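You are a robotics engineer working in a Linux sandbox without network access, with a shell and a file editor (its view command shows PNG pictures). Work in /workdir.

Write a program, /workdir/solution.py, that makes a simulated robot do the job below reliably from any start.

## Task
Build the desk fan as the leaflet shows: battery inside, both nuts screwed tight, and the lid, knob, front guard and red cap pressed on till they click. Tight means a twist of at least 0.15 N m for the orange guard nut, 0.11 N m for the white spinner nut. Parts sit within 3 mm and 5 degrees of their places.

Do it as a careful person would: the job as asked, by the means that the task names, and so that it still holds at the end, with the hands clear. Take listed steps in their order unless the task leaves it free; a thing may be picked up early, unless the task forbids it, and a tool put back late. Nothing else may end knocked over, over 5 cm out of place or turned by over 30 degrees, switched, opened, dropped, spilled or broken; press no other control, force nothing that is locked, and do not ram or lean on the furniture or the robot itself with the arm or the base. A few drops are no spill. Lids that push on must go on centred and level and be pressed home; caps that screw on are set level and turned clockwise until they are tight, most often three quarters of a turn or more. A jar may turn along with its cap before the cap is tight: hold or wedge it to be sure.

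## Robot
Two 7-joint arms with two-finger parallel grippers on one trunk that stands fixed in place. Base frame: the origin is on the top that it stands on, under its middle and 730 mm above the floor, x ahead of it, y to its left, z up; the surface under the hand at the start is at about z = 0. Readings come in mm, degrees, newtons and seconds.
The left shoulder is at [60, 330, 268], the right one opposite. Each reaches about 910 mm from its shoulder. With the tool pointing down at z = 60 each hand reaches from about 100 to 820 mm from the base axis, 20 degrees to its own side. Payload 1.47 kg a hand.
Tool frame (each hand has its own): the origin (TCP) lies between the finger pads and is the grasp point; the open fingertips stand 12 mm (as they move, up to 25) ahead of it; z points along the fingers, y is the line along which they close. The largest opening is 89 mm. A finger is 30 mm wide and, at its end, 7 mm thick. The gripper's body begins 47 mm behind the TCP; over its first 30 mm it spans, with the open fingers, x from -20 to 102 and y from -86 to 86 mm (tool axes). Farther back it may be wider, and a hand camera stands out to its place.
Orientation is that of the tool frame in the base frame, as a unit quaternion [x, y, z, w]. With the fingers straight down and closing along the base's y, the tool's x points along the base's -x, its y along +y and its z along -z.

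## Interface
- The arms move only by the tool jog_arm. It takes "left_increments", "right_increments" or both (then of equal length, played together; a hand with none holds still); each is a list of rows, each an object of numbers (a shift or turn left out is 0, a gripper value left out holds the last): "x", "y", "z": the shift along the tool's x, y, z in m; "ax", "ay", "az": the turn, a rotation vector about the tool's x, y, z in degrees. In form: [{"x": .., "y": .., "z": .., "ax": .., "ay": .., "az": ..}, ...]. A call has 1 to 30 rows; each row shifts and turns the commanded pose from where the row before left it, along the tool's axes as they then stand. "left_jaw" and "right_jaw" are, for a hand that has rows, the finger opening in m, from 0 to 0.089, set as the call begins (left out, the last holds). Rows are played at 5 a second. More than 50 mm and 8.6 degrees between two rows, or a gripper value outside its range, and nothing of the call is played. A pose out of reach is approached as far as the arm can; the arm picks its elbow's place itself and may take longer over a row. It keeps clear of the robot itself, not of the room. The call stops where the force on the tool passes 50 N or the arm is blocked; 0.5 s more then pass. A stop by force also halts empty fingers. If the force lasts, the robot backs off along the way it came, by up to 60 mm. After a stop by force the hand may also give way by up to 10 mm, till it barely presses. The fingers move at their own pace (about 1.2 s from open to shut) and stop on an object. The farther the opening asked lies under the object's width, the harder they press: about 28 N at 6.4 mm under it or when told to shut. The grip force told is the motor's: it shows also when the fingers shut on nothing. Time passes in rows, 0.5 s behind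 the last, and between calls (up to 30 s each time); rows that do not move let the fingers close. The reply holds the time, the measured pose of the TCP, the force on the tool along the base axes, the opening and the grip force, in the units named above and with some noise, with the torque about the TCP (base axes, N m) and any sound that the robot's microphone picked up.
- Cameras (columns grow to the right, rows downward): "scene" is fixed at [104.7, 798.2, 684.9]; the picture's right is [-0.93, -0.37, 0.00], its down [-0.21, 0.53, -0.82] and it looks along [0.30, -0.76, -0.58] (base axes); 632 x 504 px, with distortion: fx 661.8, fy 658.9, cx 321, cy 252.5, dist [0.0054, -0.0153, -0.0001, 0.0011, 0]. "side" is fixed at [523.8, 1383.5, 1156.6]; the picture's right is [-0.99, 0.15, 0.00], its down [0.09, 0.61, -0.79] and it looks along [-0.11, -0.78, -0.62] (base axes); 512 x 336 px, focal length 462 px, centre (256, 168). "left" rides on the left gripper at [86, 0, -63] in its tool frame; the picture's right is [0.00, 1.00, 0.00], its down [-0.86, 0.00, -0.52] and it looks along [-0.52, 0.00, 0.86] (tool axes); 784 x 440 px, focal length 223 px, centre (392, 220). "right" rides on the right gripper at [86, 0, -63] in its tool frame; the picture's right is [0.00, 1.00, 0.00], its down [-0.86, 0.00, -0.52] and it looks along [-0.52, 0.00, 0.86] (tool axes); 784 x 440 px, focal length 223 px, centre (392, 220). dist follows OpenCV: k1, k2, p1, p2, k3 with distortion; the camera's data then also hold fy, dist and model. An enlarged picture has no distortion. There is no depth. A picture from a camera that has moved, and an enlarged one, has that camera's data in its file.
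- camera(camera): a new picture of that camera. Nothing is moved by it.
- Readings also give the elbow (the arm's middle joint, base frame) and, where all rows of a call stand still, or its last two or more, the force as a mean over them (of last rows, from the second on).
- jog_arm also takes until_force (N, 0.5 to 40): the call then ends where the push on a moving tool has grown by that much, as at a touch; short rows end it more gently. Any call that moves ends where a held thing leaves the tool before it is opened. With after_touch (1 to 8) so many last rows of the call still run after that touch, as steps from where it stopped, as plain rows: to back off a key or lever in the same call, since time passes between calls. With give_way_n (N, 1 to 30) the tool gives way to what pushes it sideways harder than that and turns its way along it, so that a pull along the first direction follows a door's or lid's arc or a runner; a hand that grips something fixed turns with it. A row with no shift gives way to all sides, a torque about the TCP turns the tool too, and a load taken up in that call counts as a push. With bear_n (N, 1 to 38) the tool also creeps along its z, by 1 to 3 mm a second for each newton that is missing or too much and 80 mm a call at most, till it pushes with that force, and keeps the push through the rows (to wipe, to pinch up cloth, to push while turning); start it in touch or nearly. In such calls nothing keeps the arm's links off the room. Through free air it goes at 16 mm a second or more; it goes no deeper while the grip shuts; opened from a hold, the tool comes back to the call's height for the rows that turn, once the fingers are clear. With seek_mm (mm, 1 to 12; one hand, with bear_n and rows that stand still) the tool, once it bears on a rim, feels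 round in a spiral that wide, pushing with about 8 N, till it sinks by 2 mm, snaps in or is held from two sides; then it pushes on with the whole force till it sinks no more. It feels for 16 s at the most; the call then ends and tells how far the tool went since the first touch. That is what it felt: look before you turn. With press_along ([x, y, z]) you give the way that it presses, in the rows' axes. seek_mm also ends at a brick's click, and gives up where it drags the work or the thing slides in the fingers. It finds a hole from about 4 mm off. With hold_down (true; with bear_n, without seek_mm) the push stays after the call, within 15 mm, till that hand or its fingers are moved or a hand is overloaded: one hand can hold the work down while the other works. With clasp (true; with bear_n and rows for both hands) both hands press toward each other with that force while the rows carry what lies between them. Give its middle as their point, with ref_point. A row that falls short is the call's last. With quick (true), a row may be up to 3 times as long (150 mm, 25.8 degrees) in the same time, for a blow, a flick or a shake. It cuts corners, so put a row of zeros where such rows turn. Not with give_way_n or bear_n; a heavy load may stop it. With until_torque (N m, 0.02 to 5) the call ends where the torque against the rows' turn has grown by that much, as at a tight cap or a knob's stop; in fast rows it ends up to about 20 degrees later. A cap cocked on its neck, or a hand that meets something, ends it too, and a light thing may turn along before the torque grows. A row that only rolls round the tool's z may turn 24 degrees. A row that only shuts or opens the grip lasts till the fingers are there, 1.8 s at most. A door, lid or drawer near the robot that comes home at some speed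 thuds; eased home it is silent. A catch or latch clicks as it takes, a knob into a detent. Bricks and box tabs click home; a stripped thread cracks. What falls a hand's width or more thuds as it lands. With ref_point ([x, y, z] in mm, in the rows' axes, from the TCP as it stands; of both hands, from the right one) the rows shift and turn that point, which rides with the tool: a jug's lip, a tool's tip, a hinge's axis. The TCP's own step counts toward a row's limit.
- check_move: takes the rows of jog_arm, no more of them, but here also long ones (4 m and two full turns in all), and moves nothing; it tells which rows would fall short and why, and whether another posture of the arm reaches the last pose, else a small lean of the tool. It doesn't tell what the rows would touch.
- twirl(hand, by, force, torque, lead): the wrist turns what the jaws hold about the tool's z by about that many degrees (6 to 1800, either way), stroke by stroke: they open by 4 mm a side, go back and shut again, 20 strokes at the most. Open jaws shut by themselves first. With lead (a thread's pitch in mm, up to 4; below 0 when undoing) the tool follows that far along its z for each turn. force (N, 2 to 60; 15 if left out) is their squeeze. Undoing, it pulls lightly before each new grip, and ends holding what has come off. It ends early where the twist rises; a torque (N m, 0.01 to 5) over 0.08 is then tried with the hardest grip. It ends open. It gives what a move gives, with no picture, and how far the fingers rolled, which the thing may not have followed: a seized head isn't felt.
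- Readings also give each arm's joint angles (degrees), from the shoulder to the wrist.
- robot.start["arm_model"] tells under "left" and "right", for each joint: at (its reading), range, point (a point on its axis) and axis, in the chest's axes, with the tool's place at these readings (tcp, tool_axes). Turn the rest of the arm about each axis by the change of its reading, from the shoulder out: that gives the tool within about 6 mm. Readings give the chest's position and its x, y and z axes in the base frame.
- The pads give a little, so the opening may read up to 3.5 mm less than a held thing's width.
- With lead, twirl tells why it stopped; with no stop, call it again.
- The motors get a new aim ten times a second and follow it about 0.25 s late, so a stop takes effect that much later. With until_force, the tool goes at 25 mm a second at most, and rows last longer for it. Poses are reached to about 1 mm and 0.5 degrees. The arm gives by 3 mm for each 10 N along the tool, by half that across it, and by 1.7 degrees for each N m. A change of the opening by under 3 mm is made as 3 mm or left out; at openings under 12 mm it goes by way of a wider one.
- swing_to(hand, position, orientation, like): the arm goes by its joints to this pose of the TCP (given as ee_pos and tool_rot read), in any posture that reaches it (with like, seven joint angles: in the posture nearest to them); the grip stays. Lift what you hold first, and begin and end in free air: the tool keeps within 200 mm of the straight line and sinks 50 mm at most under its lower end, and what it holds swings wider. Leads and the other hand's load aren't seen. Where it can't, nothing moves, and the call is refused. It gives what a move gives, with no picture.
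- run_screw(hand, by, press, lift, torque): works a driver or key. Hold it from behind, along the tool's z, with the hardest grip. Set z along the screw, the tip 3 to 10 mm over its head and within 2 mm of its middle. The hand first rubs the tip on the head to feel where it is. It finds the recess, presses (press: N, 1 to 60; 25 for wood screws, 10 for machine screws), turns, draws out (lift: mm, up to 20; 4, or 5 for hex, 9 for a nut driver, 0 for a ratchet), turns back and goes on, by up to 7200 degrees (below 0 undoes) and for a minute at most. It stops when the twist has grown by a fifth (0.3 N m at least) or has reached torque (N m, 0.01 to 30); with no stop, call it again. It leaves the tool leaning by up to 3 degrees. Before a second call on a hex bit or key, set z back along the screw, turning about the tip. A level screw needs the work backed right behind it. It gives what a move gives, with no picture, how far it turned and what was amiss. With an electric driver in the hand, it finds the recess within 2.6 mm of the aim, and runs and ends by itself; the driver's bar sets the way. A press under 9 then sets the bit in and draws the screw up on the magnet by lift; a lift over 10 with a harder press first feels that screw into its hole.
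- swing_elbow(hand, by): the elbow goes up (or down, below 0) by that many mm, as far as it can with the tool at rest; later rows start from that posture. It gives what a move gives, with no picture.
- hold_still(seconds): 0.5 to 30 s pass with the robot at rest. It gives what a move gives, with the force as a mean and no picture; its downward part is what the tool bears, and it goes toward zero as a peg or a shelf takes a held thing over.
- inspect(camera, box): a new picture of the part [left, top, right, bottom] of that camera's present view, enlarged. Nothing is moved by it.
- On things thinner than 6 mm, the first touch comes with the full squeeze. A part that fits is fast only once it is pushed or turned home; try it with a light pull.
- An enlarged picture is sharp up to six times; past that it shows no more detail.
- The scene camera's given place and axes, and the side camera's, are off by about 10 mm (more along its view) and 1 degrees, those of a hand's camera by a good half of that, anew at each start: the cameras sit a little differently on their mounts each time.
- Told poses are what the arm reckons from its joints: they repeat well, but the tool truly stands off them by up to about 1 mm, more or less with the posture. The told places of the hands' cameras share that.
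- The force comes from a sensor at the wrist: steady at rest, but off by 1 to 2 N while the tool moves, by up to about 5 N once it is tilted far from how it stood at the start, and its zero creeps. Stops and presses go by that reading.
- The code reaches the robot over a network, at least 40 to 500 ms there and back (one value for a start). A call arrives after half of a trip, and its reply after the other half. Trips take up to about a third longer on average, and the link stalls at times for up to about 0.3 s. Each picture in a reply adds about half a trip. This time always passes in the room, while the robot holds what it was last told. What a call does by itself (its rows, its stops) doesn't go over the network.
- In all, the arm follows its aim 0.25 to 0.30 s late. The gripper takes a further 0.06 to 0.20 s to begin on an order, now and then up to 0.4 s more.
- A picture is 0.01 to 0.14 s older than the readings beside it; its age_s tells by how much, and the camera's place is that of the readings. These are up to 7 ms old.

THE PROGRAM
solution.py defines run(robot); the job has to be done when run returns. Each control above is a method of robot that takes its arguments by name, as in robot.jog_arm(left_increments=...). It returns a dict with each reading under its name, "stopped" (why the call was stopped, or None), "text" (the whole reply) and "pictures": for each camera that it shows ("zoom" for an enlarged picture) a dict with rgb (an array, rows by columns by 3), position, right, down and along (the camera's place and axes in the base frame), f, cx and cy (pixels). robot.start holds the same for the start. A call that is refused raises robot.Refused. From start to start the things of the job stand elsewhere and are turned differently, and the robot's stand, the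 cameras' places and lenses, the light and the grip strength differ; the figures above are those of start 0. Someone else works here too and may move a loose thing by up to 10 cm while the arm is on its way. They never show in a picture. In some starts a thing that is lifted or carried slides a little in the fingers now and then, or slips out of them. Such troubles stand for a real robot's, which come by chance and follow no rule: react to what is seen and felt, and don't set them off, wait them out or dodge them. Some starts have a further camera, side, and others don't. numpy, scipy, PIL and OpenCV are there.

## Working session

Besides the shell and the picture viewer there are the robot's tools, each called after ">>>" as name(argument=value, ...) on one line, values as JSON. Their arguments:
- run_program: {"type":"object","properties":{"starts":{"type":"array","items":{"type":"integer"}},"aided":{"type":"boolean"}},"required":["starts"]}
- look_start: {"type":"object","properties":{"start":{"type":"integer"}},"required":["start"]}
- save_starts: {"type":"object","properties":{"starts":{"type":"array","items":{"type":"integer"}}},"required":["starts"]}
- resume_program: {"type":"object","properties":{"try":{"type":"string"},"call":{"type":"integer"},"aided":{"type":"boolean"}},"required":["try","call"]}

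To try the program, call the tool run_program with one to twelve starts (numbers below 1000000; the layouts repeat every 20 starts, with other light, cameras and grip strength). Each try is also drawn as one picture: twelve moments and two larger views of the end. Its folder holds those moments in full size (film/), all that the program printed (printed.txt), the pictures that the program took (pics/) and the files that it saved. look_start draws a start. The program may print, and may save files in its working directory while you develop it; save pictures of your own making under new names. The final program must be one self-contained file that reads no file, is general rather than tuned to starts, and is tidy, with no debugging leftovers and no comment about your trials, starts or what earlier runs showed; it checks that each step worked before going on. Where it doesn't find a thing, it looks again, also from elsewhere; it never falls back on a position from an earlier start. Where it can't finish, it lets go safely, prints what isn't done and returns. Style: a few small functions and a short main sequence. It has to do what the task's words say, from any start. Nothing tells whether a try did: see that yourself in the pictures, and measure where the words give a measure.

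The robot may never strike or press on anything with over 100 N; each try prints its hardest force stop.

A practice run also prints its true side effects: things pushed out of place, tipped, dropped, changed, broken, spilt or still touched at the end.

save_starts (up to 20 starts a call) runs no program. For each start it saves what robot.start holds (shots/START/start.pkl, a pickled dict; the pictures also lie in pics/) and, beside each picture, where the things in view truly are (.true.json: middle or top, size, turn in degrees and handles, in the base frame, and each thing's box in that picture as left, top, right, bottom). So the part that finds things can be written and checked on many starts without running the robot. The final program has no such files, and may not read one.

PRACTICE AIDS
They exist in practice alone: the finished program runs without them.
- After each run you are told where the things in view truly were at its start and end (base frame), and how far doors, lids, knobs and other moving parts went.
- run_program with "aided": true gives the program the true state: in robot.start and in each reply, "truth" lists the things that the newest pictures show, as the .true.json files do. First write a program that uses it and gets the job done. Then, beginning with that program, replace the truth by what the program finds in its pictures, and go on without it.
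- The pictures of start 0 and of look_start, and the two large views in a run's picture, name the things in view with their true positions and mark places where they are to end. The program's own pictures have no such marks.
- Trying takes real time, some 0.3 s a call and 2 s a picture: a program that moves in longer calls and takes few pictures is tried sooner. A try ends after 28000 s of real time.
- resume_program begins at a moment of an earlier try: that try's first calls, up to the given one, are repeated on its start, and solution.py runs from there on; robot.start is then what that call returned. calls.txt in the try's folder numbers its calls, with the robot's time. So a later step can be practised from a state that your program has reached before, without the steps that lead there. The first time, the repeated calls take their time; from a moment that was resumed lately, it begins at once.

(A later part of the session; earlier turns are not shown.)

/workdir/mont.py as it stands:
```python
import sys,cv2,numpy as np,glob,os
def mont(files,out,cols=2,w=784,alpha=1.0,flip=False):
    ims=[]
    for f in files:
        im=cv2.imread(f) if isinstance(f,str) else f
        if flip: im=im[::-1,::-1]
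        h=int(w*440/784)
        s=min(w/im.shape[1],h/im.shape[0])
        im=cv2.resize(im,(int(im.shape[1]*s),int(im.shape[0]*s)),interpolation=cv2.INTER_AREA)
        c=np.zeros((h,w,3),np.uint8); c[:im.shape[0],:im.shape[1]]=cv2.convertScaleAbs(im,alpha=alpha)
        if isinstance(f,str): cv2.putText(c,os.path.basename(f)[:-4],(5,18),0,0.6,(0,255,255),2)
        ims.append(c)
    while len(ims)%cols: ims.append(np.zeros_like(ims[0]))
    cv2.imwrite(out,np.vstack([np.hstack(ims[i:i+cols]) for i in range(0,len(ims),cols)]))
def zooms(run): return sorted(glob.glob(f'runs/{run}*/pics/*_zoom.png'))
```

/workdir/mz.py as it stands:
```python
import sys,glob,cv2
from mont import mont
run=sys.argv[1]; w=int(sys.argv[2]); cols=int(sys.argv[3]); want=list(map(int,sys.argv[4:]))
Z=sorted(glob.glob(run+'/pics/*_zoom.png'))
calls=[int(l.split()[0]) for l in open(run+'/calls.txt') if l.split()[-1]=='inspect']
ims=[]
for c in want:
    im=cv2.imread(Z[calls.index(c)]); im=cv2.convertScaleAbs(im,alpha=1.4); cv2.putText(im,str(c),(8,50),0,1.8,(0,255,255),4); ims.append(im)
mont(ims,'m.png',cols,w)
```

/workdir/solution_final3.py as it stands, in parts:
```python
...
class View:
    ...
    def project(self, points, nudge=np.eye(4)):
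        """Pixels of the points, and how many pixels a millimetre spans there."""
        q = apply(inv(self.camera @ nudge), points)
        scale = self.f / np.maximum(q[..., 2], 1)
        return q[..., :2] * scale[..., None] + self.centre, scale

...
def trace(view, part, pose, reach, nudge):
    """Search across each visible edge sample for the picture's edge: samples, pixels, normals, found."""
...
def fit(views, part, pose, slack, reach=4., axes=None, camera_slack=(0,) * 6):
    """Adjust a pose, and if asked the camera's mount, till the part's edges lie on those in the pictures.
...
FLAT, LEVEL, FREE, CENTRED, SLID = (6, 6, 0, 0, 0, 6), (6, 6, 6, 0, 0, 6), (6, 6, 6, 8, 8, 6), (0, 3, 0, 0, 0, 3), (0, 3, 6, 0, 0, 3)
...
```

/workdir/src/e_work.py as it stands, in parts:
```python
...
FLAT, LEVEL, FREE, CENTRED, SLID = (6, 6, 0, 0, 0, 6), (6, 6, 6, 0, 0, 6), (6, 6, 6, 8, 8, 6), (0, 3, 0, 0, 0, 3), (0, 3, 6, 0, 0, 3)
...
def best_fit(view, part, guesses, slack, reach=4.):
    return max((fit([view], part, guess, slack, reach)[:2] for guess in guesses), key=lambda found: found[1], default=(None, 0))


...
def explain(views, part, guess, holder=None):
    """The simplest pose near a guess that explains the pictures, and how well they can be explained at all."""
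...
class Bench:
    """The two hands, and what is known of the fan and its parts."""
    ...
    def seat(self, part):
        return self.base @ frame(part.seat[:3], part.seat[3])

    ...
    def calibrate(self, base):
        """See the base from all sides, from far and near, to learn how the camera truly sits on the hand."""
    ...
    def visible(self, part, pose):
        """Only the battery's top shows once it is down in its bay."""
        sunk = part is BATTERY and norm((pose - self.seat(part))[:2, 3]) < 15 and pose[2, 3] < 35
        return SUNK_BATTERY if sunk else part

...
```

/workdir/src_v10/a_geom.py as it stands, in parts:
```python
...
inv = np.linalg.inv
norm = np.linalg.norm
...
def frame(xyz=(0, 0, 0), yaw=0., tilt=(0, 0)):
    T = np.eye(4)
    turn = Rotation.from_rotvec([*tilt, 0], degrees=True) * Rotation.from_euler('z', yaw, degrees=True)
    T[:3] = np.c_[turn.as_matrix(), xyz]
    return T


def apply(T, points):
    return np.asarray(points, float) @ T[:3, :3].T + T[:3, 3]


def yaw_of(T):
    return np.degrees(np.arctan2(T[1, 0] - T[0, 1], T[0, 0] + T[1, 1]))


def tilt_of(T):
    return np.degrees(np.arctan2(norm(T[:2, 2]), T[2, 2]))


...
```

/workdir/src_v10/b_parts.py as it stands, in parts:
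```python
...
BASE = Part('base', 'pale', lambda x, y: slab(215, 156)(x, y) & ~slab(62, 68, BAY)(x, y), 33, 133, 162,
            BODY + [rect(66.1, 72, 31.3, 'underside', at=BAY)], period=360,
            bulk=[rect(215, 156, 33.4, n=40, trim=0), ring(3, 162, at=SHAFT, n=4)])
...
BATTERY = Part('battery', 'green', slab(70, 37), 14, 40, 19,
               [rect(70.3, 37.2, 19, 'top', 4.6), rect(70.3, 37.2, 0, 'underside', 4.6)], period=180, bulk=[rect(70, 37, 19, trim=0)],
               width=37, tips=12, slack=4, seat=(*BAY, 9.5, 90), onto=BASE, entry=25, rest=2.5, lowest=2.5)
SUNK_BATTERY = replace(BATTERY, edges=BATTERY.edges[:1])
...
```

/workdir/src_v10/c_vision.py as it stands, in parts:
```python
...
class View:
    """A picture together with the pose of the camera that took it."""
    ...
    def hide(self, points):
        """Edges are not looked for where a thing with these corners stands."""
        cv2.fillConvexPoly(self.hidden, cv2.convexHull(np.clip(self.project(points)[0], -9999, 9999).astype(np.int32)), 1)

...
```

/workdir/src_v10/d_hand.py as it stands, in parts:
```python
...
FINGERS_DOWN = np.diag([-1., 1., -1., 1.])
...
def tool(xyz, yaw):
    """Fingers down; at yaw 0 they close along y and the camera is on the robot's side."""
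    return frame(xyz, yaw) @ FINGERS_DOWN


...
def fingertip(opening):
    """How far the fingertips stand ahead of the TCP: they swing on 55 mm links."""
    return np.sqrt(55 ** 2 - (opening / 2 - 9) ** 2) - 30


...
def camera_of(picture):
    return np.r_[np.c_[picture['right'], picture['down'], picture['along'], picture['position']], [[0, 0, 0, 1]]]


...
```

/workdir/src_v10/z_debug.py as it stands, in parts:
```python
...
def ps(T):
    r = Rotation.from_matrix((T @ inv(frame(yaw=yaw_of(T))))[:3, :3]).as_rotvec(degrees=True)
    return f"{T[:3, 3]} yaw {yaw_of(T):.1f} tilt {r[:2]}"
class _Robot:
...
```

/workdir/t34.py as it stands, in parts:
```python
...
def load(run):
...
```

View /workdir/m.png

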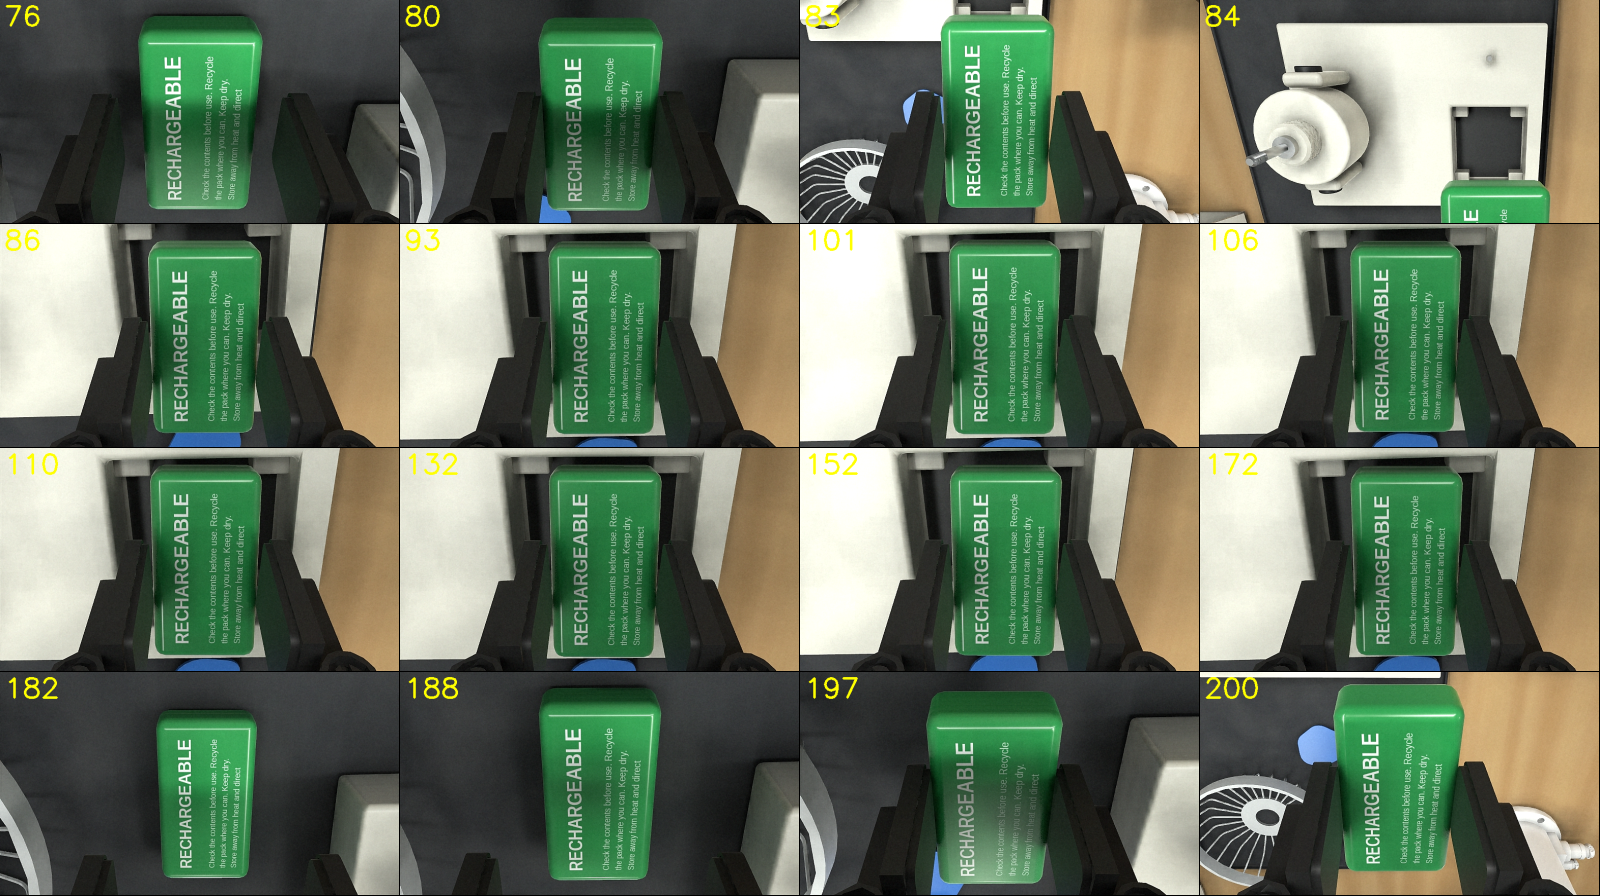

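```bash
cd /workdir && cat > rp.py <<'E'
from t30 import *
import json,glob
def told_mount():
    M=np.eye(4); M[:3]=np.c_[[0,1,0],[-.857,0,-.515],[-.515,0,.857],[86,0,-63]]; return M
class Replay:
    def __init__(s,run,first,base,sign):
        s.Z=sorted(glob.glob(run+'/pics/*_zoom.png'))
        s.calls=[int(l.split()[0]) for l in open(run+'/calls.txt') if l.split()[-1]=='inspect']
        s.sign=sign; s.queue=s.calls[s.calls.index(first):][:6]; s.mount=np.eye(4)
        b=Bench.__new__(Bench); b.hand=s; b.calibrate(base); s.base=b.base; s.b=b
    def pic(s,c):
        f=s.Z[s.calls.index(c)]; p=json.load(open(f[:-3]+'json')); p['rgb']=cv2.imread(f)[:,:,::-1].copy(); return p
    def travel(s,*a): pass
    def look(s,*a):
        p=s.pic(s.queue.pop(0)); return View(p,camera_of(p))
    def view(s,c,width):
        p=s.pic(c); v=View(p,camera_of(p)@s.mount); v.tool=camera_of(p)@inv(told_mount())
        for side in (1,-1): v.hide(apply(v.tool,[(x,side*(width/2+y),z) for x in (-16,16) for y in (-1,13) for z in (-40,fingertip(width)+1)]))
        return v
def ps(T):
    r = Rotation.from_matrix((T @ inv(frame(yaw=yaw_of(T))))[:3, :3]).as_rotvec(degrees=True)
    return f"{T[:3, 3]} yaw {yaw_of(T):.1f} tilt {r[:2]}"
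E
cat > t38.py <<'E'
from rp import *
R=Replay('runs/043_start115',6,frame((284,0,4)),1); print('base',ps(R.base))
v=R.view(73,51); pose,q=explain([v],BATTERY,frame((389,135,4),0)); print(73,ps(pose),q,'tool',ps(v.tool@FINGERS_DOWN))
v=R.view(76,51); pose,q=explain([v],BATTERY,pose); print(76,ps(pose),q,'tool',ps(v.tool@FINGERS_DOWN))
held=inv(v.tool)@pose
for c in [c for c in R.calls if 80<=c<=172]:
    v=R.view(c,35.5)
    if c==84:
        p,q=best_fit(v,BASE,[R.base],FLAT); print('sight',ps(p),q); R.b.base=p; continue
    part=R.b.visible(BATTERY,v.tool@held)
    pose,q=explain([v],part,v.tool@held,v.tool); held=inv(v.tool)@pose
    print(c,'sunk' if part is SUNK_BATTERY else '',ps(pose),round(q,2),'err',(pose-R.b.seat(BATTERY))[:3,3],'tool',ps(v.tool@FINGERS_DOWN))
E
python3 t38.py; python3 mz.py runs/043_start115 400 4 193 197 200 201 207 210 214 216 220 226 240 263
```

```text
base [283.5  -0.2   4. ] yaw -0.0 tilt [0. 0.]
73 [388.7 134.6   4. ] yaw -0.1 tilt [0. 0.] 1.0 tool [379.5 134.5  85.2] yaw 179.7 tilt [-0.2 -7.9]
76 [388.7 134.5   4. ] yaw -0.0 tilt [0. 0.] 1.0 tool [386.1 134.1  42. ] yaw -179.9 tilt [ 0.3 -7.7]
80  [384.2 134.1  33.4] yaw 0.0 tilt [-0. -0.] 1.0 err [162.2 112.3  19.9] tool [381.6 133.8  71.4] yaw -179.9 tilt [ 0.3 -7.8]
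83  [222.5  22.4 231.7] yaw -88.6 tilt [-0.1 -0.1] 0.9 err [  0.6   0.6 218.2] tool [220.9  25.1 270.6] yaw 89.9 tilt [-7.8 -0.6]
sight [283.9  -0.5   4. ] yaw -0.0 tilt [0. 0.] 0.7649572649572649
86  [223.   22.   50.6] yaw -90.7 tilt [0.3 0.1] 1.0 err [ 0.7  0.5 37.1] tool [221.6  25.4  89. ] yaw 88.2 tilt [-7.4 -0.1]
93  [222.5  21.2  38.7] yaw -90.8 tilt [0.2 0. ] 1.0 err [ 0.2 -0.3 25.2] tool [220.6  24.6  76.5] yaw 88.7 tilt [-7.5 -0.2]
101  [223.7  20.9  38.5] yaw -90.2 tilt [0.3 0. ] 1.0 err [ 1.4 -0.6 25. ] tool [221.9  24.2  75.7] yaw 88.3 tilt [-7.5 -0.3]
106  [221.7  22.7  39.2] yaw -89.7 tilt [0.3 0.2] 1.0 err [-0.6  1.2 25.7] tool [220.1  26.   76.4] yaw 88.7 tilt [-7.5 -0.2]
110  [223.   21.1  38.2] yaw -90.9 tilt [ 0.8 -0.2] 1.0 err [ 0.7 -0.4 24.7] tool [221.1  24.1  76. ] yaw 88.7 tilt [-7.  -0.4]
114  [222.3  22.8  38.3] yaw -90.0 tilt [0.6 0.4] 1.0 err [-0.   1.3 24.8] tool [221.   25.9  76.2] yaw 88.7 tilt [-7.1  0. ]
118  [222.4  20.5  38. ] yaw -90.8 tilt [ 0.7 -0.2] 1.0 err [ 0.1 -1.  24.5] tool [220.5  23.6  75.9] yaw 88.7 tilt [-7.1 -0.4]
122  [224.2  21.   37.8] yaw -91.2 tilt [ 1.2 -0.1] 1.0 err [ 1.9 -0.4 24.3] tool [222.4  23.8  75.7] yaw 88.2 tilt [-6.5 -0.3]
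126  [220.9  25.2  32.6] yaw -92.1 tilt [10.1  0.1] 1.0 err [-1.4  3.8 19.1] tool [220.6  24.3  75.8] yaw 88.2 tilt [-6.7 -0.2]
132 sunk [221.4  25.4  32.8] yaw -90.4 tilt [10.1  0.6] 1.0 err [-0.9  3.9 19.3] tool [221.4  24.5  76. ] yaw 89.7 tilt [-6.7 -0.1]
140 sunk [221.   27.9  33. ] yaw -90.9 tilt [10.2  0.1] 1.0 err [-1.3  6.5 19.5] tool [220.6  27.   76.2] yaw 89.2 tilt [-6.6 -0.4]
144 sunk [220.3  24.7  32.5] yaw -91.8 tilt [10.2 -0. ] 1.0 err [-2.   3.2 19. ] tool [219.9  23.8  75.7] yaw 88.4 tilt [-6.6 -0.3]
148 sunk [223.3  26.3  33.1] yaw -91.2 tilt [10.7  0.2] 1.0 err [ 1.   4.8 19.6] tool [223.   24.9  75.7] yaw 88.5 tilt [-6.1 -0.2]
152 sunk [219.3  27.8  34. ] yaw -91.7 tilt [10.4 -0. ] 1.0 err [-3.   6.3 20.5] tool [218.9  26.6  76.7] yaw 88.6 tilt [-6.4 -0.3]
160 sunk [222.3  25.2  32.8] yaw -91.6 tilt [10.9  0. ] 1.0 err [-0.1  3.7 19.3] tool [221.8  23.6  75.4] yaw 88.6 tilt [-5.9 -0.3]
168 sunk [222.   28.3  33.1] yaw -91.1 tilt [10.5  0.1] 1.0 err [-0.3  6.8 19.6] tool [221.6  27.   75.7] yaw 89.0 tilt [-6.3 -0.4]
172 sunk [219.9  25.7  33.1] yaw -92.1 tilt [10.8  0. ] 1.0 err [-2.4  4.2 19.6] tool [219.6  24.2  75.8] yaw 88.0 tilt [-6.  -0.2]
```

View /workdir/m.png

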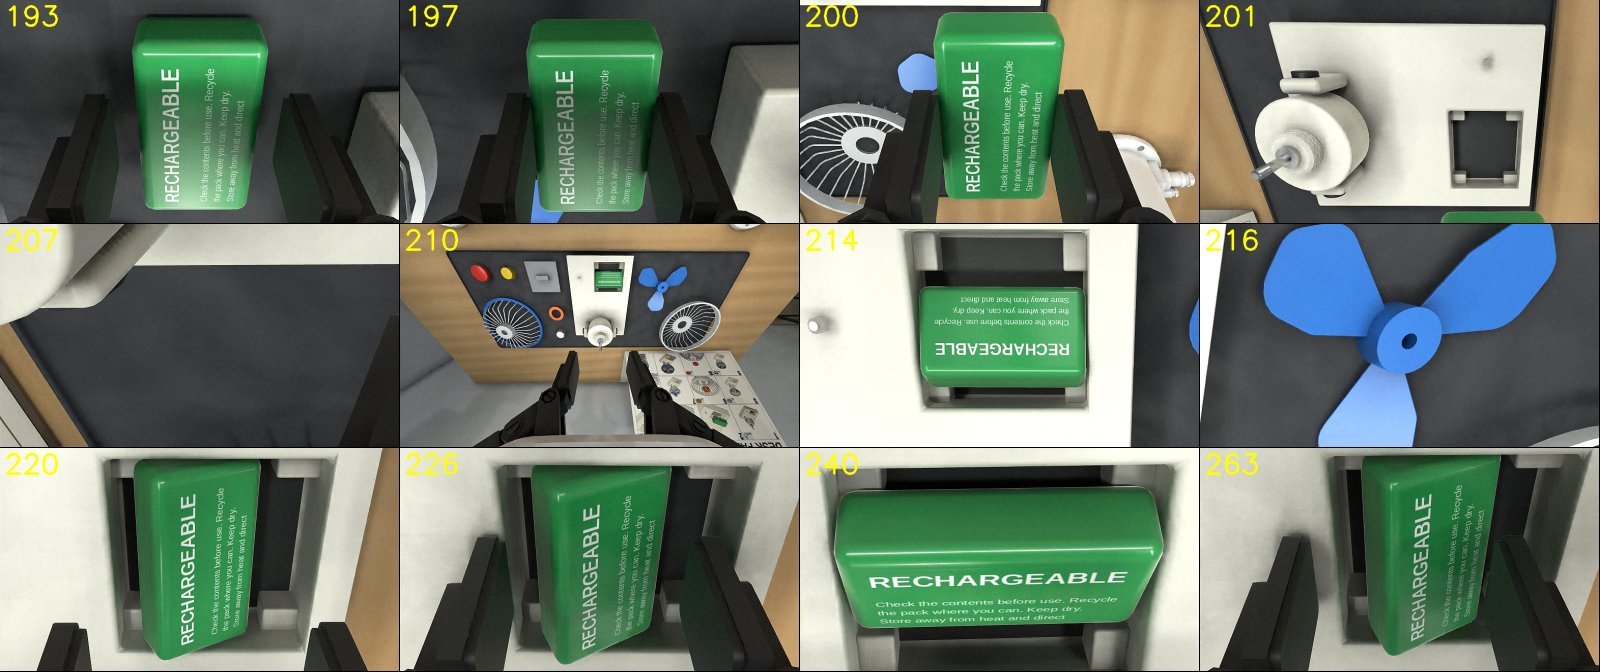

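```bash
cd /workdir && cat > solution.py <<'E'
import numpy as np
def show(tag, r):
    print(tag, r['left_ee_pos'], r['left_tool_rot'], 'F', r['left_wrist_force'], 'M', r['left_torque'], r['left_grip_width'], r['left_joint angles'], r['left_elbow'], r['stopped'])
    for t in r.get('truth', []):
        if 'battery pack' in t['name'] or 'base' in t['name']:
            print('    ', {k: v for k, v in t.items() if k in ('name', 'centre', 'yaw', 'tilt', 'size')})
def run(robot):
    show('start', dict(robot.start, stopped=robot.start.get('stopped')))
    show('still', robot.hold_still(seconds=1))
    r = robot.camera(camera='scene'); print([ (t['name'], t['centre'], t['yaw'], t['tilt']) for t in r.get('truth', []) if 'pack' in t['name'] or 'base' in t['name']])
    robot.inspect(camera='scene', box=[330, 200, 490, 328])
    for k in range(8):
        r = robot.jog_arm(left_increments=[{'z': .0005}] * 2 + [{'z': 0.}] * 3)
        show(k, r)
    r = robot.camera(camera='left'); print([ (t['name'], t['centre'], t['yaw'], t['tilt']) for t in r.get('truth', []) if 'pack' in t['name'] or 'base' in t['name']])
E
```

```text
(no output)
```

>>> resume_program(try="043_start115", call=92, aided=true)

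```text
start 115: the program ran to its end; ended at 198 s after 12 calls; force stops 0; side effects: fan cell is still touched; picture: runs/044_start115/film.png
truly, at the start (base frame, mm): desk fan base middle [284.0, 0.0, 85.0], turned -90.0 degrees; green battery pack middle [389.0, 135.0, 14.0], turned 0.0 degrees; white rear guard middle [368.0, 282.0, 24.0], turned -90.0 degrees; blue fan blade middle [240.0, 161.0, 15.0], turned -120.0 degrees; grey battery lid middle [224.0, -152.0, 14.0], turned -90.0 degrees; yellow speed knob middle [214.0, -240.0, 13.0], turned -90.0 degrees; orange guard nut middle [324.0, -135.0, 11.0], turned -90.0 degrees; white spinner nut middle [399.0, -135.0, 15.0], turned -90.0 degrees; blue rimmed front guard middle [366.0, -282.0, 33.0], turned -90.0 degrees; red centre cap middle [214.0, -310.0, 13.0], turned -90.0 degrees; black parts tray middle [314.0, 0.0, 4.0], turned -90.0 degrees; fan leaflet middle [581.0, 310.0, 133.0], turned -90.0 degrees
truly, at the end (base frame, mm): desk fan base middle [283.0, 0.0, 85.0], turned -90.0 degrees; green battery pack middle [220.0, 22.0, 36.0], turned -91.0 degrees; white rear guard middle [368.0, 282.0, 24.0], turned -90.0 degrees; blue fan blade middle [240.0, 161.0, 15.0], turned -120.0 degrees; grey battery lid middle [224.0, -152.0, 14.0], turned -90.0 degrees; yellow speed knob middle [214.0, -240.0, 13.0], turned -90.0 degrees; orange guard nut middle [324.0, -135.0, 11.0], turned -90.0 degrees; white spinner nut middle [399.0, -135.0, 15.0], turned -90.0 degrees; blue rimmed front guard middle [366.0, -282.0, 33.0], turned -90.0 degrees; red centre cap middle [214.0, -310.0, 13.0], turned -90.0 degrees; black parts tray middle [314.0, 0.0, 4.0], turned -90.0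 degrees
 0.6, 5.9] M [0.07, 0.1, -0.02] 36.8 [79.7, -11.1, -20.0, 159.7, 0.1, 24.1, -31.5] [75.9, 341.1, 565.1] None
     {'name': 'desk fan base', 'centre': [283.0, 0.0, 85.0], 'size': [156.0, 215.0, 162.0], 'yaw': -90.0, 'tilt': 0}
     {'name': 'green battery pack', 'centre': [221.0, 24.0, 42.0], 'size': [70.0, 37.0, 19.0], 'yaw': -91.0, 'tilt': 10}
3 [221.0, 25.0, 75.1] [-0.697, 0.713, -0.047, -0.047] F [-0.4, 1.3, 8.0] M [0.07, 0.2, -0.03] 36.8 [79.8, -11.0, -20.1, 159.6, 0.3, 24.2, -31.7] [75.9, 341.1, 565.1] None
     {'name': 'desk fan base', 'centre': [284.0, 0.0, 85.0], 'size': [156.0, 215.0, 162.0], 'yaw': -90.0, 'tilt': 0}
     {'name': 'green battery pack', 'centre': [221.0, 23.0, 41.0], 'size': [70.0, 37.0, 19.0], 'yaw': -91.0, 'tilt': 10}
4 [221.1, 24.9, 75.1] [-0.697, 0.713, -0.047, -0.047] F [-1.0, 0.7, 10.1] M [0.12, 0.22, -0.01] 36.8 [79.8, -11.0, -20.1, 159.6, 0.4, 24.2, -31.8] [75.9, 341.1, 565.1] None
     {'name': 'desk fan base', 'centre': [284.0, 0.0, 85.0], 'size': [156.0, 215.0, 162.0], 'yaw': -90.0, 'tilt': 0}
     {'name': 'green battery pack', 'centre': [221.0, 23.0, 41.0], 'size': [70.0, 37.0, 19.0], 'yaw': -91.0, 'tilt': 10}
5 [221.2, 24.8, 75.0] [-0.698, 0.713, -0.047, -0.048] F [-1.3, 1.5, 12.3] M [0.18, 0.3, -0.01] 36.8 [79.9, -10.9, -20.2, 159.5, 0.6, 24.2, -32.0] [77.0, 340.2, 565.1] None
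     {'name': 'desk fan base', 'centre': [284.0, 0.0, 85.0], 'size': [156.0, 215.0, 162.0], 'yaw': -90.0, 'tilt': 0}
     {'name': 'green battery pack', 'centre': [221.0, 23.0, 41.0], 'size': [70.0, 37.0, 19.0], 'yaw': -91.0, 'tilt': 10}
6 [221.3, 23.9, 75.0] [-0.698, 0.713, -0.048, -0.048] F [0.5, 3.1, 14.1] M [0.13, 0.27, -0.06] 36.8 [79.9, -10.8, -20.2, 159.4, 0.7, 24.0, -32.0] [77.0, 340.2, 565.1] None
     {'name': 'desk fan base', 'centre': [284.0, 0.0, 85.0], 'size': [156.0, 215.0, 162.0], 'yaw': -90.0, 'tilt': 0}
     {'name': 'green battery pack', 'centre': [221.0, 22.0, 41.0], 'size': [70.0, 37.0, 19.0], 'yaw': -91.0, 'tilt': 10}
7 [220.0, 24.8, 68.4] [-0.698, 0.713, -0.049, -0.047] F [-0.1, 1.1, 2.0] M [-0.07, 0.04, 0.01] 36.8 [80.2, -9.7, -20.2, 160.1, 1.1, 22.2, -32.2] [78.0, 333.9, 564.9] None
     {'name': 'desk fan base', 'centre': [283.0, 0.0, 85.0], 'size': [156.0, 215.0, 162.0], 'yaw': -90.0, 'tilt': 0}
     {'name': 'green battery pack', 'centre': [220.0, 22.0, 36.0], 'size': [70.0, 37.0, 19.0], 'yaw': -91.0, 'tilt': 2}
[('desk fan base', [283.0, 0.0, 85.0], -90.0, 0), ('green battery pack', [220.0, 22.0, 36.0], -91.0, 2)]
```

```bash
cd /workdir && cp solution_final3.py solution.py && cat > t39.py <<'E'
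from rp import *
from mont import mont
R=Replay('runs/043_start115',6,frame((284,0,4)),1)
def draw(v,part,pose,tag):
    im=cv2.convertScaleAbs(np.ascontiguousarray(v.rgb[:,:,::-1].astype(np.uint8)),alpha=1.3)
    pts,target,across,found=trace(v,part,pose,.7,np.eye(4)); uv,sc=v.project(apply(pose,pts))
    miss=((uv-target)*across).sum(1)/sc
    ok=found&(abs(miss)<.5)
    for (u,w),o in zip(uv,ok): cv2.circle(im,(int(u*8),int(w*8)),14,(255,255,0) if o else (255,0,255),-1,cv2.LINE_AA,3)
    print(tag,ps(pose),'n',len(ok),'ok',ok.sum(),'rms',np.sqrt((miss[ok]**2).mean()).round(2),'px/mm',sc.mean().round(1))
    return im[:,200:600]
v=R.view(76,51); pose,q=explain([v],BATTERY,frame((389,135,4),0)); held=inv(v.tool)@pose
v=R.view(126,35.5); tl=inv(v.tool)@explain([v],BATTERY,frame((220.9,25.2,32.6),-92.1,(10.1,0)),v.tool)[0]
ims=[]
for c in (80,83,86):
    v=R.view(c,35.5)
    pose,q=explain([v],BATTERY,v.tool@held,v.tool); held=inv(v.tool)@pose
    ims.append(draw(v,BATTERY,pose,(c,'level')))
    if c>80:
        p2,q2,_=fit([v],BATTERY,v.tool@tl,FREE,4,v.tool); ims.append(draw(v,BATTERY,p2,(c,'tilted')))
cv2.imwrite('m.png',np.hstack([ims[0],ims[1],ims[2],ims[3]]))
E
python3 t39.py
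```

```text
(80, 'level') [384.2 134.1  33.4] yaw 0.0 tilt [-0. -0.] n 50 ok 50 rms 0.13 px/mm 5.8
(83, 'level') [222.5  22.4 231.7] yaw -88.6 tilt [-0.1 -0.1] n 50 ok 39 rms 0.19 px/mm 5.8
(83, 'tilted') [221.7  25.  227.1] yaw -90.2 tilt [ 8.7 -0.8] n 52 ok 50 rms 0.07 px/mm 5.6
(86, 'level') [223.   22.   50.6] yaw -90.7 tilt [0.3 0.1] n 52 ok 48 rms 0.13 px/mm 5.8
(86, 'tilted') [222.1  25.4  45.5] yaw -91.9 tilt [ 8.2 -0.9] n 52 ok 52 rms 0.06 px/mm 5.5
```

View /workdir/m.png

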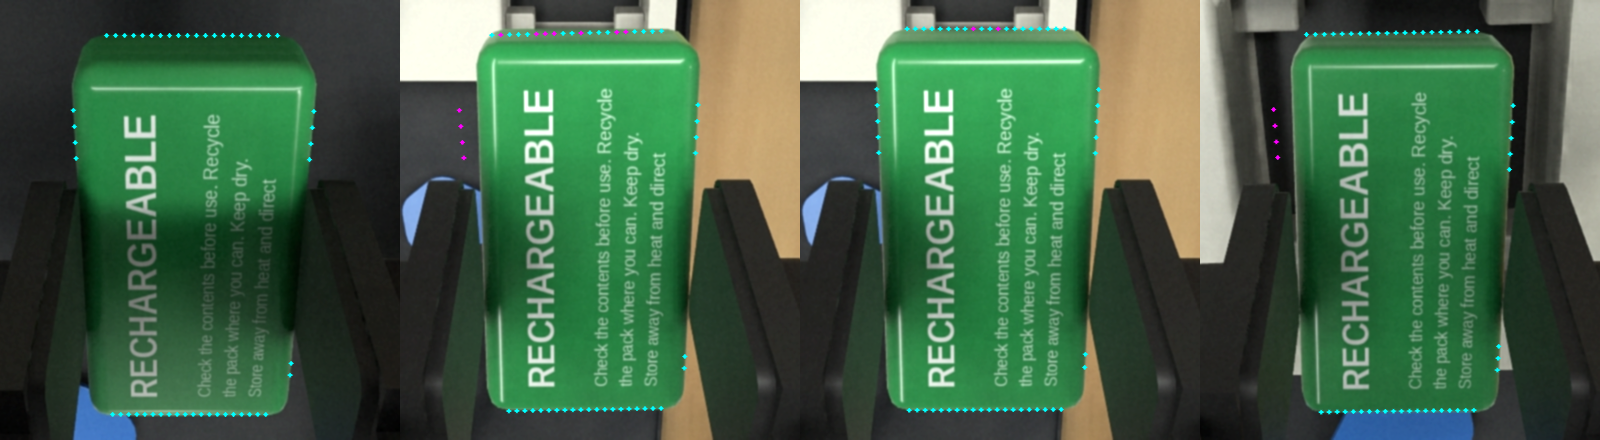

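```bash
cd /workdir && cat > t40.py <<'E'
import glob,re,collections
C=collections.Counter(); n=0
for f in sorted(glob.glob('runs/03[2-7]*/log.txt')+glob.glob('runs/040*/log.txt')):
    n+=1; part=None; ev=[]
    for l in open(f):
        if '=====' in l: part=l.split('=====')[1].strip()
        if 'SETBACK' in l:
            why=l.split('SETBACK')[1].strip()[:45]; why=why.replace(part,'X'); ev.append((part,why))
    for e in set(ev): C[e]+=1
print(n)
for k,v in sorted(C.items()): print(v,k)
E
python3 t40.py
```

```text
62
10 ('battery', 'injected drop')
1 ('battery', 'stopped in row 10 (left hand): the held thing')
1 ('battery', 'stopped in row 14 (left hand): the held thing')
1 ('battery', 'stopped in row 4 (left hand): the held thing ')
1 ('battery', 'stopped in row 5 (left hand): the force on th')
2 ('battery', 'stopped in row 5 (left hand): the held thing ')
1 ('battery', 'stopped in row 7 (left hand): the force on th')
1 ('battery', 'stopped in row 7 (left hand): the held thing ')
2 ('battery', 'the X did not go onto its seat')
1 ('battery', 'the X does not stand upright')
3 ('battery', 'the X has moved')
2 ('battery', 'the X is caught')
8 ('battery', 'the X is not where it was expected')
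6 ('battery', 'the fingers met something beside the X')
1 ('blade', 'stopped in row 5 (left hand): the held thing ')
3 ('blade', 'the X is not where it was expected')
1 ('front guard', 'stopped in row 5 (right hand): the held thing')
1 ('front guard', 'stopped in row 6 (right hand): the held thing')
1 ('front guard', 'the X is caught')
1 ('front guard', 'the X is not where it was expected')
7 ('knob', 'injected drop')
1 ('knob', 'the X does not stand upright')
1 ('knob', 'the X is not where it was expected')
7 ('lid', 'injected drop')
1 ('lid', 'stopped in row 5 (right hand): the held thing')
4 ('lid', 'the X is not where it was expected')
1 ('lid', 'the fingers met something beside the X')
6 ('rear guard', 'the X is not where it was expected')
2 ('red cap', 'injected drop')
1 ('red cap', 'stopped in row 11 (right hand): the held thin')
1 ('red cap', 'stopped in row 5 (right hand): the held thing')
1 ('red cap', 'stopped in row 7 (right hand): the held thing')
1 ('red cap', 'stopped in row 8 (right hand): the held thing')
1 ('red cap', 'the X is not where it was expected')
7 ('spinner nut', 'injected drop')
1 ('spinner nut', 'stopped in row 2 (right hand): the arm was bl')
1 ('spinner nut', 'stopped in row 3 (right hand): the arm was bl')
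1 ('spinner nut', 'stopped in row 6 (right hand): the arm was bl')
2 ('spinner nut', 'the X has moved')
1 ('spinner nut', 'the X is caught')
2 ('spinner nut', 'the X is not where it was expected')
4 ('spinner nut', 'the fingers met something beside the spinner ')
```

```bash
cd /workdir && cat > t41.py <<'E'
from rp import *
import collections
N=collections.Counter()
for f in sorted(glob.glob('runs/03[3-7]*/notes.pkl')+glob.glob('runs/040*/notes.pkl')+glob.glob('runs/031*/notes.pkl')+glob.glob('runs/025*/notes.pkl')):
    notes=pickle.load(open(f,'rb'))
    for i,x in enumerate(notes):
        if x.get('kind')=='held' and x['q']>.6:
            N[x['part']]+=1
            d=inv(x['guess'])@x['pose']
            if norm(d[:3,3])>2.2 or tilt_of(d)>3: print(f.split('/')[1],x['call'],x['part'],'d',d[:3,3],'tilt %.0f'%tilt_of(d),'z %.0f'%x['pose'][2,3],'q %.2f'%x['q'])
print(N)
E
python3 t41.py | sort -k3,3 -s | cut -c1-110 | head -70; grep -h -B3 'SETBACK.*held thing' runs/03[3-7]*/log.txt runs/040*/log.txt | grep 'jog_a' | grep held | cut -c1-150
```

```text
Counter({'battery': 416, 'rear guard': 275, 'blade': 250, 'knob': 247, 'spinner nut': 230, 'guard nut': 229, '
031_start24 103 battery d [-0.  -0.1 -2.4] tilt 0 z 232 q 1.00
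031_start24 106 battery d [ 0.   0.1 -2.5] tilt 0 z 49 q 1.00
031_start25 192 battery d [-5.4 -0.8 -3.5] tilt 0 z 23 q 1.00
031_start25 196 battery d [4.7 0.8 3.4] tilt 0 z 23 q 1.00
031_start25 202 battery d [-2.7 -0.3 -1.7] tilt 0 z 25 q 1.00
033_start44 79 battery d [2.2 0.2 0.7] tilt 0 z 34 q 1.00
033_start44 102 battery d [2.3 0.  0. ] tilt 0 z 33 q 1.00
033_start47 94 battery d [ 0.3  0.  -2.2] tilt 0 z 232 q 1.00
033_start47 104 battery d [-3.3  0.2 -2.9] tilt 0 z 24 q 1.00
033_start53 86 battery d [-0.   0.2 -4. ] tilt 0 z 230 q 1.00
033_start54 219 battery d [-5.  -1.1 -3.2] tilt 0 z 23 q 1.00
035_start58 82 battery d [ 0.4  0.2 -3.2] tilt 0 z 230 q 1.00
035_start64 83 battery d [ 3.3 -0.  -0. ] tilt 0 z 33 q 1.00
037_start84 94 battery d [-0.2  0.4 -2.6] tilt 0 z 30 q 1.00
037_start84 118 battery d [ 0.  -0.  -4.5] tilt 0 z 230 q 1.00
040_start104 83 battery d [-2.3 -0.1 -0.3] tilt 0 z 33 q 1.00
040_start94 87 battery d [-0.1  0.1 -3.1] tilt 0 z 47 q 1.00
040_start98 169 battery d [-1.   0.  -1.9] tilt 5 z 228 q 1.00
040_start98 175 battery d [-8.2 -2.1  5.1] tilt 0 z 42 q 1.00
040_start98 183 battery d [-3.3 -0.9  1.9] tilt 0 z 43 q 0.96
040_start98 195 battery d [-3.1 -1.   1.6] tilt 0 z 42 q 0.96
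040_start98 219 battery d [-3.1 -0.6  1.4] tilt 0 z 44 q 0.98
040_start98 228 battery d [-1.9 -0.1  1.2] tilt 0 z 46 q 0.94
040_start98 240 battery d [-6.6 -1.1  4.2] tilt 0 z 48 q 0.78
040_start98 244 battery d [0.3 8.  3.9] tilt 7 z 51 q 0.89
040_start98 248 battery d [-9.  14.4  0.9] tilt 0 z 48 q 0.78
040_start98 317 battery d [ 0.   0.4 -4.5] tilt 0 z 227 q 1.00
040_start99 117 battery d [-0.8  1.3 -1.8] tilt 0 z 35 q 1.00
031_start24 309 blade d [ 0.9 -0.5 -2.3] tilt 0 z 32 q 0.96
031_start26 352 blade d [5.2 5.6 6.8] tilt 0 z 171 q 0.92
031_start26 358 blade d [-5.4 -4.2 -5.7] tilt 0 z 166 q 0.93
033_start55 284 blade d [-0.1  0.  -4. ] tilt 0 z 226 q 0.83
031_start21 500 front guard d [-0.1 -0.3 -7.7] tilt 0 z 192 q 0.90
031_start21 265 guard nut d [-0.1  0.2 -0.7] tilt 4 z 119 q 0.95
033_start54 614 guard nut d [ 0.6 -2.2  3.4] tilt 0 z 144 q 0.99
033_start55 245 guard nut d [ 0.1 -0.3  2.3] tilt 0 z 245 q 1.00
035_start56 248 guard nut d [ 1.1 -3.9  5.3] tilt 0 z 146 q 1.00
035_start60 233 guard nut d [ 0.9 -3.6  3.8] tilt 0 z 247 q 1.00
035_start62 261 guard nut d [ 0.8 -2.9  3.7] tilt 0 z 246 q 1.00
035_start64 243 guard nut d [ 0.8 -3.   4.5] tilt 0 z 247 q 1.00
037_start79 240 guard nut d [-1.  -0.6  2.3] tilt 0 z 36 q 1.00
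037_start79 243 guard nut d [ 0.9 -2.9  4.1] tilt 0 z 250 q 1.00
037_start82 246 guard nut d [ 0.9 -3.3  5.5] tilt 0 z 247 q 1.00
037_start82 177 knob d [-0.2 -0.2 -2.4] tilt 0 z 59 q 1.00
037_start88 167 knob d [2.9 1.7 2.2] tilt 0 z 49 q 1.00
031_start20 134 lid d [ 0.  -0.2 -4.9] tilt 0 z 230 q 1.00
033_start44 179 lid d [ 0.8 -0.2 -5.2] tilt 0 z 229 q 0.99
035_start64 133 lid d [ 0.   0.1 -4.6] tilt 0 z 47 q 0.99
037_start79 120 lid d [ 0.   0.1 -2.8] tilt 0 z 48 q 1.00
040_start98 350 lid d [-0.  -0.2 -5. ] tilt 0 z 230 q 0.90
031_start20 241 rear guard d [-0.7  1.3  2.6] tilt 2 z 110 q 0.87
031_start20 245 rear guard d [-0.6 -0.8  2.8] tilt 0 z 111 q 0.85
031_start21 203 rear guard d [-2.3  0.8 -0.6] tilt 0 z 34 q 0.95
031_start21 212 rear guard d [-0.1 -1.   3.4] tilt 2 z 111 q 0.87
031_start21 217 rear guard d [-0.3 -0.9  2.3] tilt 2 z 110 q 0.89
031_start23 206 rear guard d [ 0.1 -0.7  3.2] tilt 2 z 110 q 0.87
031_start24 208 rear guard d [0.1 0.2 2.2] tilt 0 z 110 q 0.88
031_start25 327 rear guard d [0.2 1.3 3. ] tilt 2 z 110 q 0.87
031_start26 206 rear guard d [-2.6  1.2 -0.7] tilt 0 z 33 q 0.88
031_start26 215 rear guard d [-0.1  0.7  2.7] tilt 1 z 110 q 0.90
031_start27 206 rear guard d [ 0.5 -0.8  2.7] tilt 0 z 111 q 0.88
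033_start40 209 rear guard d [ 0.5 -0.1  2.4] tilt 0 z 110 q 0.90
033_start42 207 rear guard d [-3.   0.4 -0.6] tilt 0 z 33 q 0.81
033_start42 217 rear guard d [0.3 1.3 3. ] tilt 2 z 110 q 0.87
033_start42 224 rear guard d [-0.2  1.1  2. ] tilt 1 z 110 q 0.89
033_start44 257 rear guard d [-2.2  1.4 -1.5] tilt 0 z 33 q 0.97
033_start45 209 rear guard d [0.1 0.8 2.7] tilt 1 z 110 q 0.88
033_start47 259 rear guard d [-0.4 -1.1  2.2] tilt 1 z 111 q 0.90
033_start47 267 rear guard d [-1.1 -0.7  2.8] tilt 2 z 111 q 0.86
[363  1020s] jog_a r  -> [414.8, -333.8, 269.7] y-179.9 t0.6 j [-24, 133, -1] el [-9, -330, 558] w 34.9 0.0 F [-0.5, -0.3, -0.3] M [0.06, -0.06, 0.0] 
[ 80   153s] jog_a l  -> [383.8, 98.7, 217.5] y174.2 t15.1 j [-24, 145, 31] el [-16, 332, 556] w 60.8 0.1 F [0.1, -0.9, -0.3] M [0.15, -0.01, 0.03] st
[130   254s] jog_a l {'until_force': 6} -> [220.1, 19.8, 79.9] y89.8 t1.2 j [-8, 153, -29] el [54, 311, 565] w 28.4 0.0 F [-0.1, -0.8, -0.1] M [0.13, 
[135   258s] jog_a r  -> [221.3, 10.6, 269.8] y-89.6 t0.3 j [-19, 130, -25] el [44, -375, 562] w 2.4 0.1 F [-0.3, 0.0, -0.1] M [0.02, -0.06, 0.0] stop
[117   259s] jog_a l  -> [321.8, 93.1, 270.4] y148.2 t0.3 j [-25, 134, 15] el [23, 397, 556] w 28.3 0.1 F [-0.2, 0.4, 0.3] M [-0.07, -0.03, 0.0] stopp
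[ 82   169s] jog_a l {'until_force': 4.5} -> [425.3, 94.8, 61.9] y174.1 t14.9 j [6, 146, 54] el [136, 297, 554] w 60.8 0.1 F [0.1, -0.6, -0.1] M [0.11
[410  1028s] jog_a r  -> [342.4, -56.5, 267.8] y-143.3 t15.5 j [-4, 112, 5] el [81, -299, 563] w 29.4 0.2 F [-1.2, -0.4, 0.5] M [0.06, -0.21, 0.0] sto
[374  1020s] jog_a r  -> [379.2, -120.1, 270.5] y-145.1 t8.2 j [-12, 121, -4] el [44, -319, 565] w 27.6 0.0 F [-0.4, 0.2, -0.3] M [-0.01, -0.05, 0.0] 
[397  1072s] jog_a r  -> [350.0, -556.0, 120.6] y-171.1 t14.9 j [-2, 137, -34] el [94, -356, 563] w 28.5 0.1 F [-0.8, 0.5, -0.1] M [-0.04, -0.12, 0.01
[ 83   170s] jog_a l  -> [411.8, 83.8, 194.0] y-179.8 t8.3 j [-10, 135, 42] el [62, 331, 566] w 28.1 0.1 F [-0.5, 0.0, -0.8] M [0.01, -0.09, -0.01] st
[386  1109s] jog_a r  -> [400.7, -99.3, 270.8] y-150.3 t0.4 j [-14, 123, -1] el [35, -312, 564] w 29.9 0.0 F [0.5, -0.4, -0.2] M [0.06, 0.07, 0.01] st
[123   271s] jog_a l {'until_force': 4.5} -> [373.7, 132.4, 67.5] y-179.8 t0.4 j [-1, 149, 32] el [98, 304, 562] w 28.3 0.0 F [0.0, -0.1, -0.1] M [0.0
[143   310s] jog_a l  -> [223.5, 23.4, 270.4] y89.7 t0.1 j [-26, 134, -35] el [-11, 377, 553] w 28.3 0.1 F [0.2, 0.2, 0.2] M [-0.04, 0.04, -0.02] stop
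[527  1188s] jog_a l  -> [245.5, 170.5, 236.5] y-122.0 t0.1 j [-54, 153, 75] el [-153, 323, 476] w 18.8 0.0 F [0.2, 1.1, -0.2] M [-0.14, 0.05, -0.06] 
```

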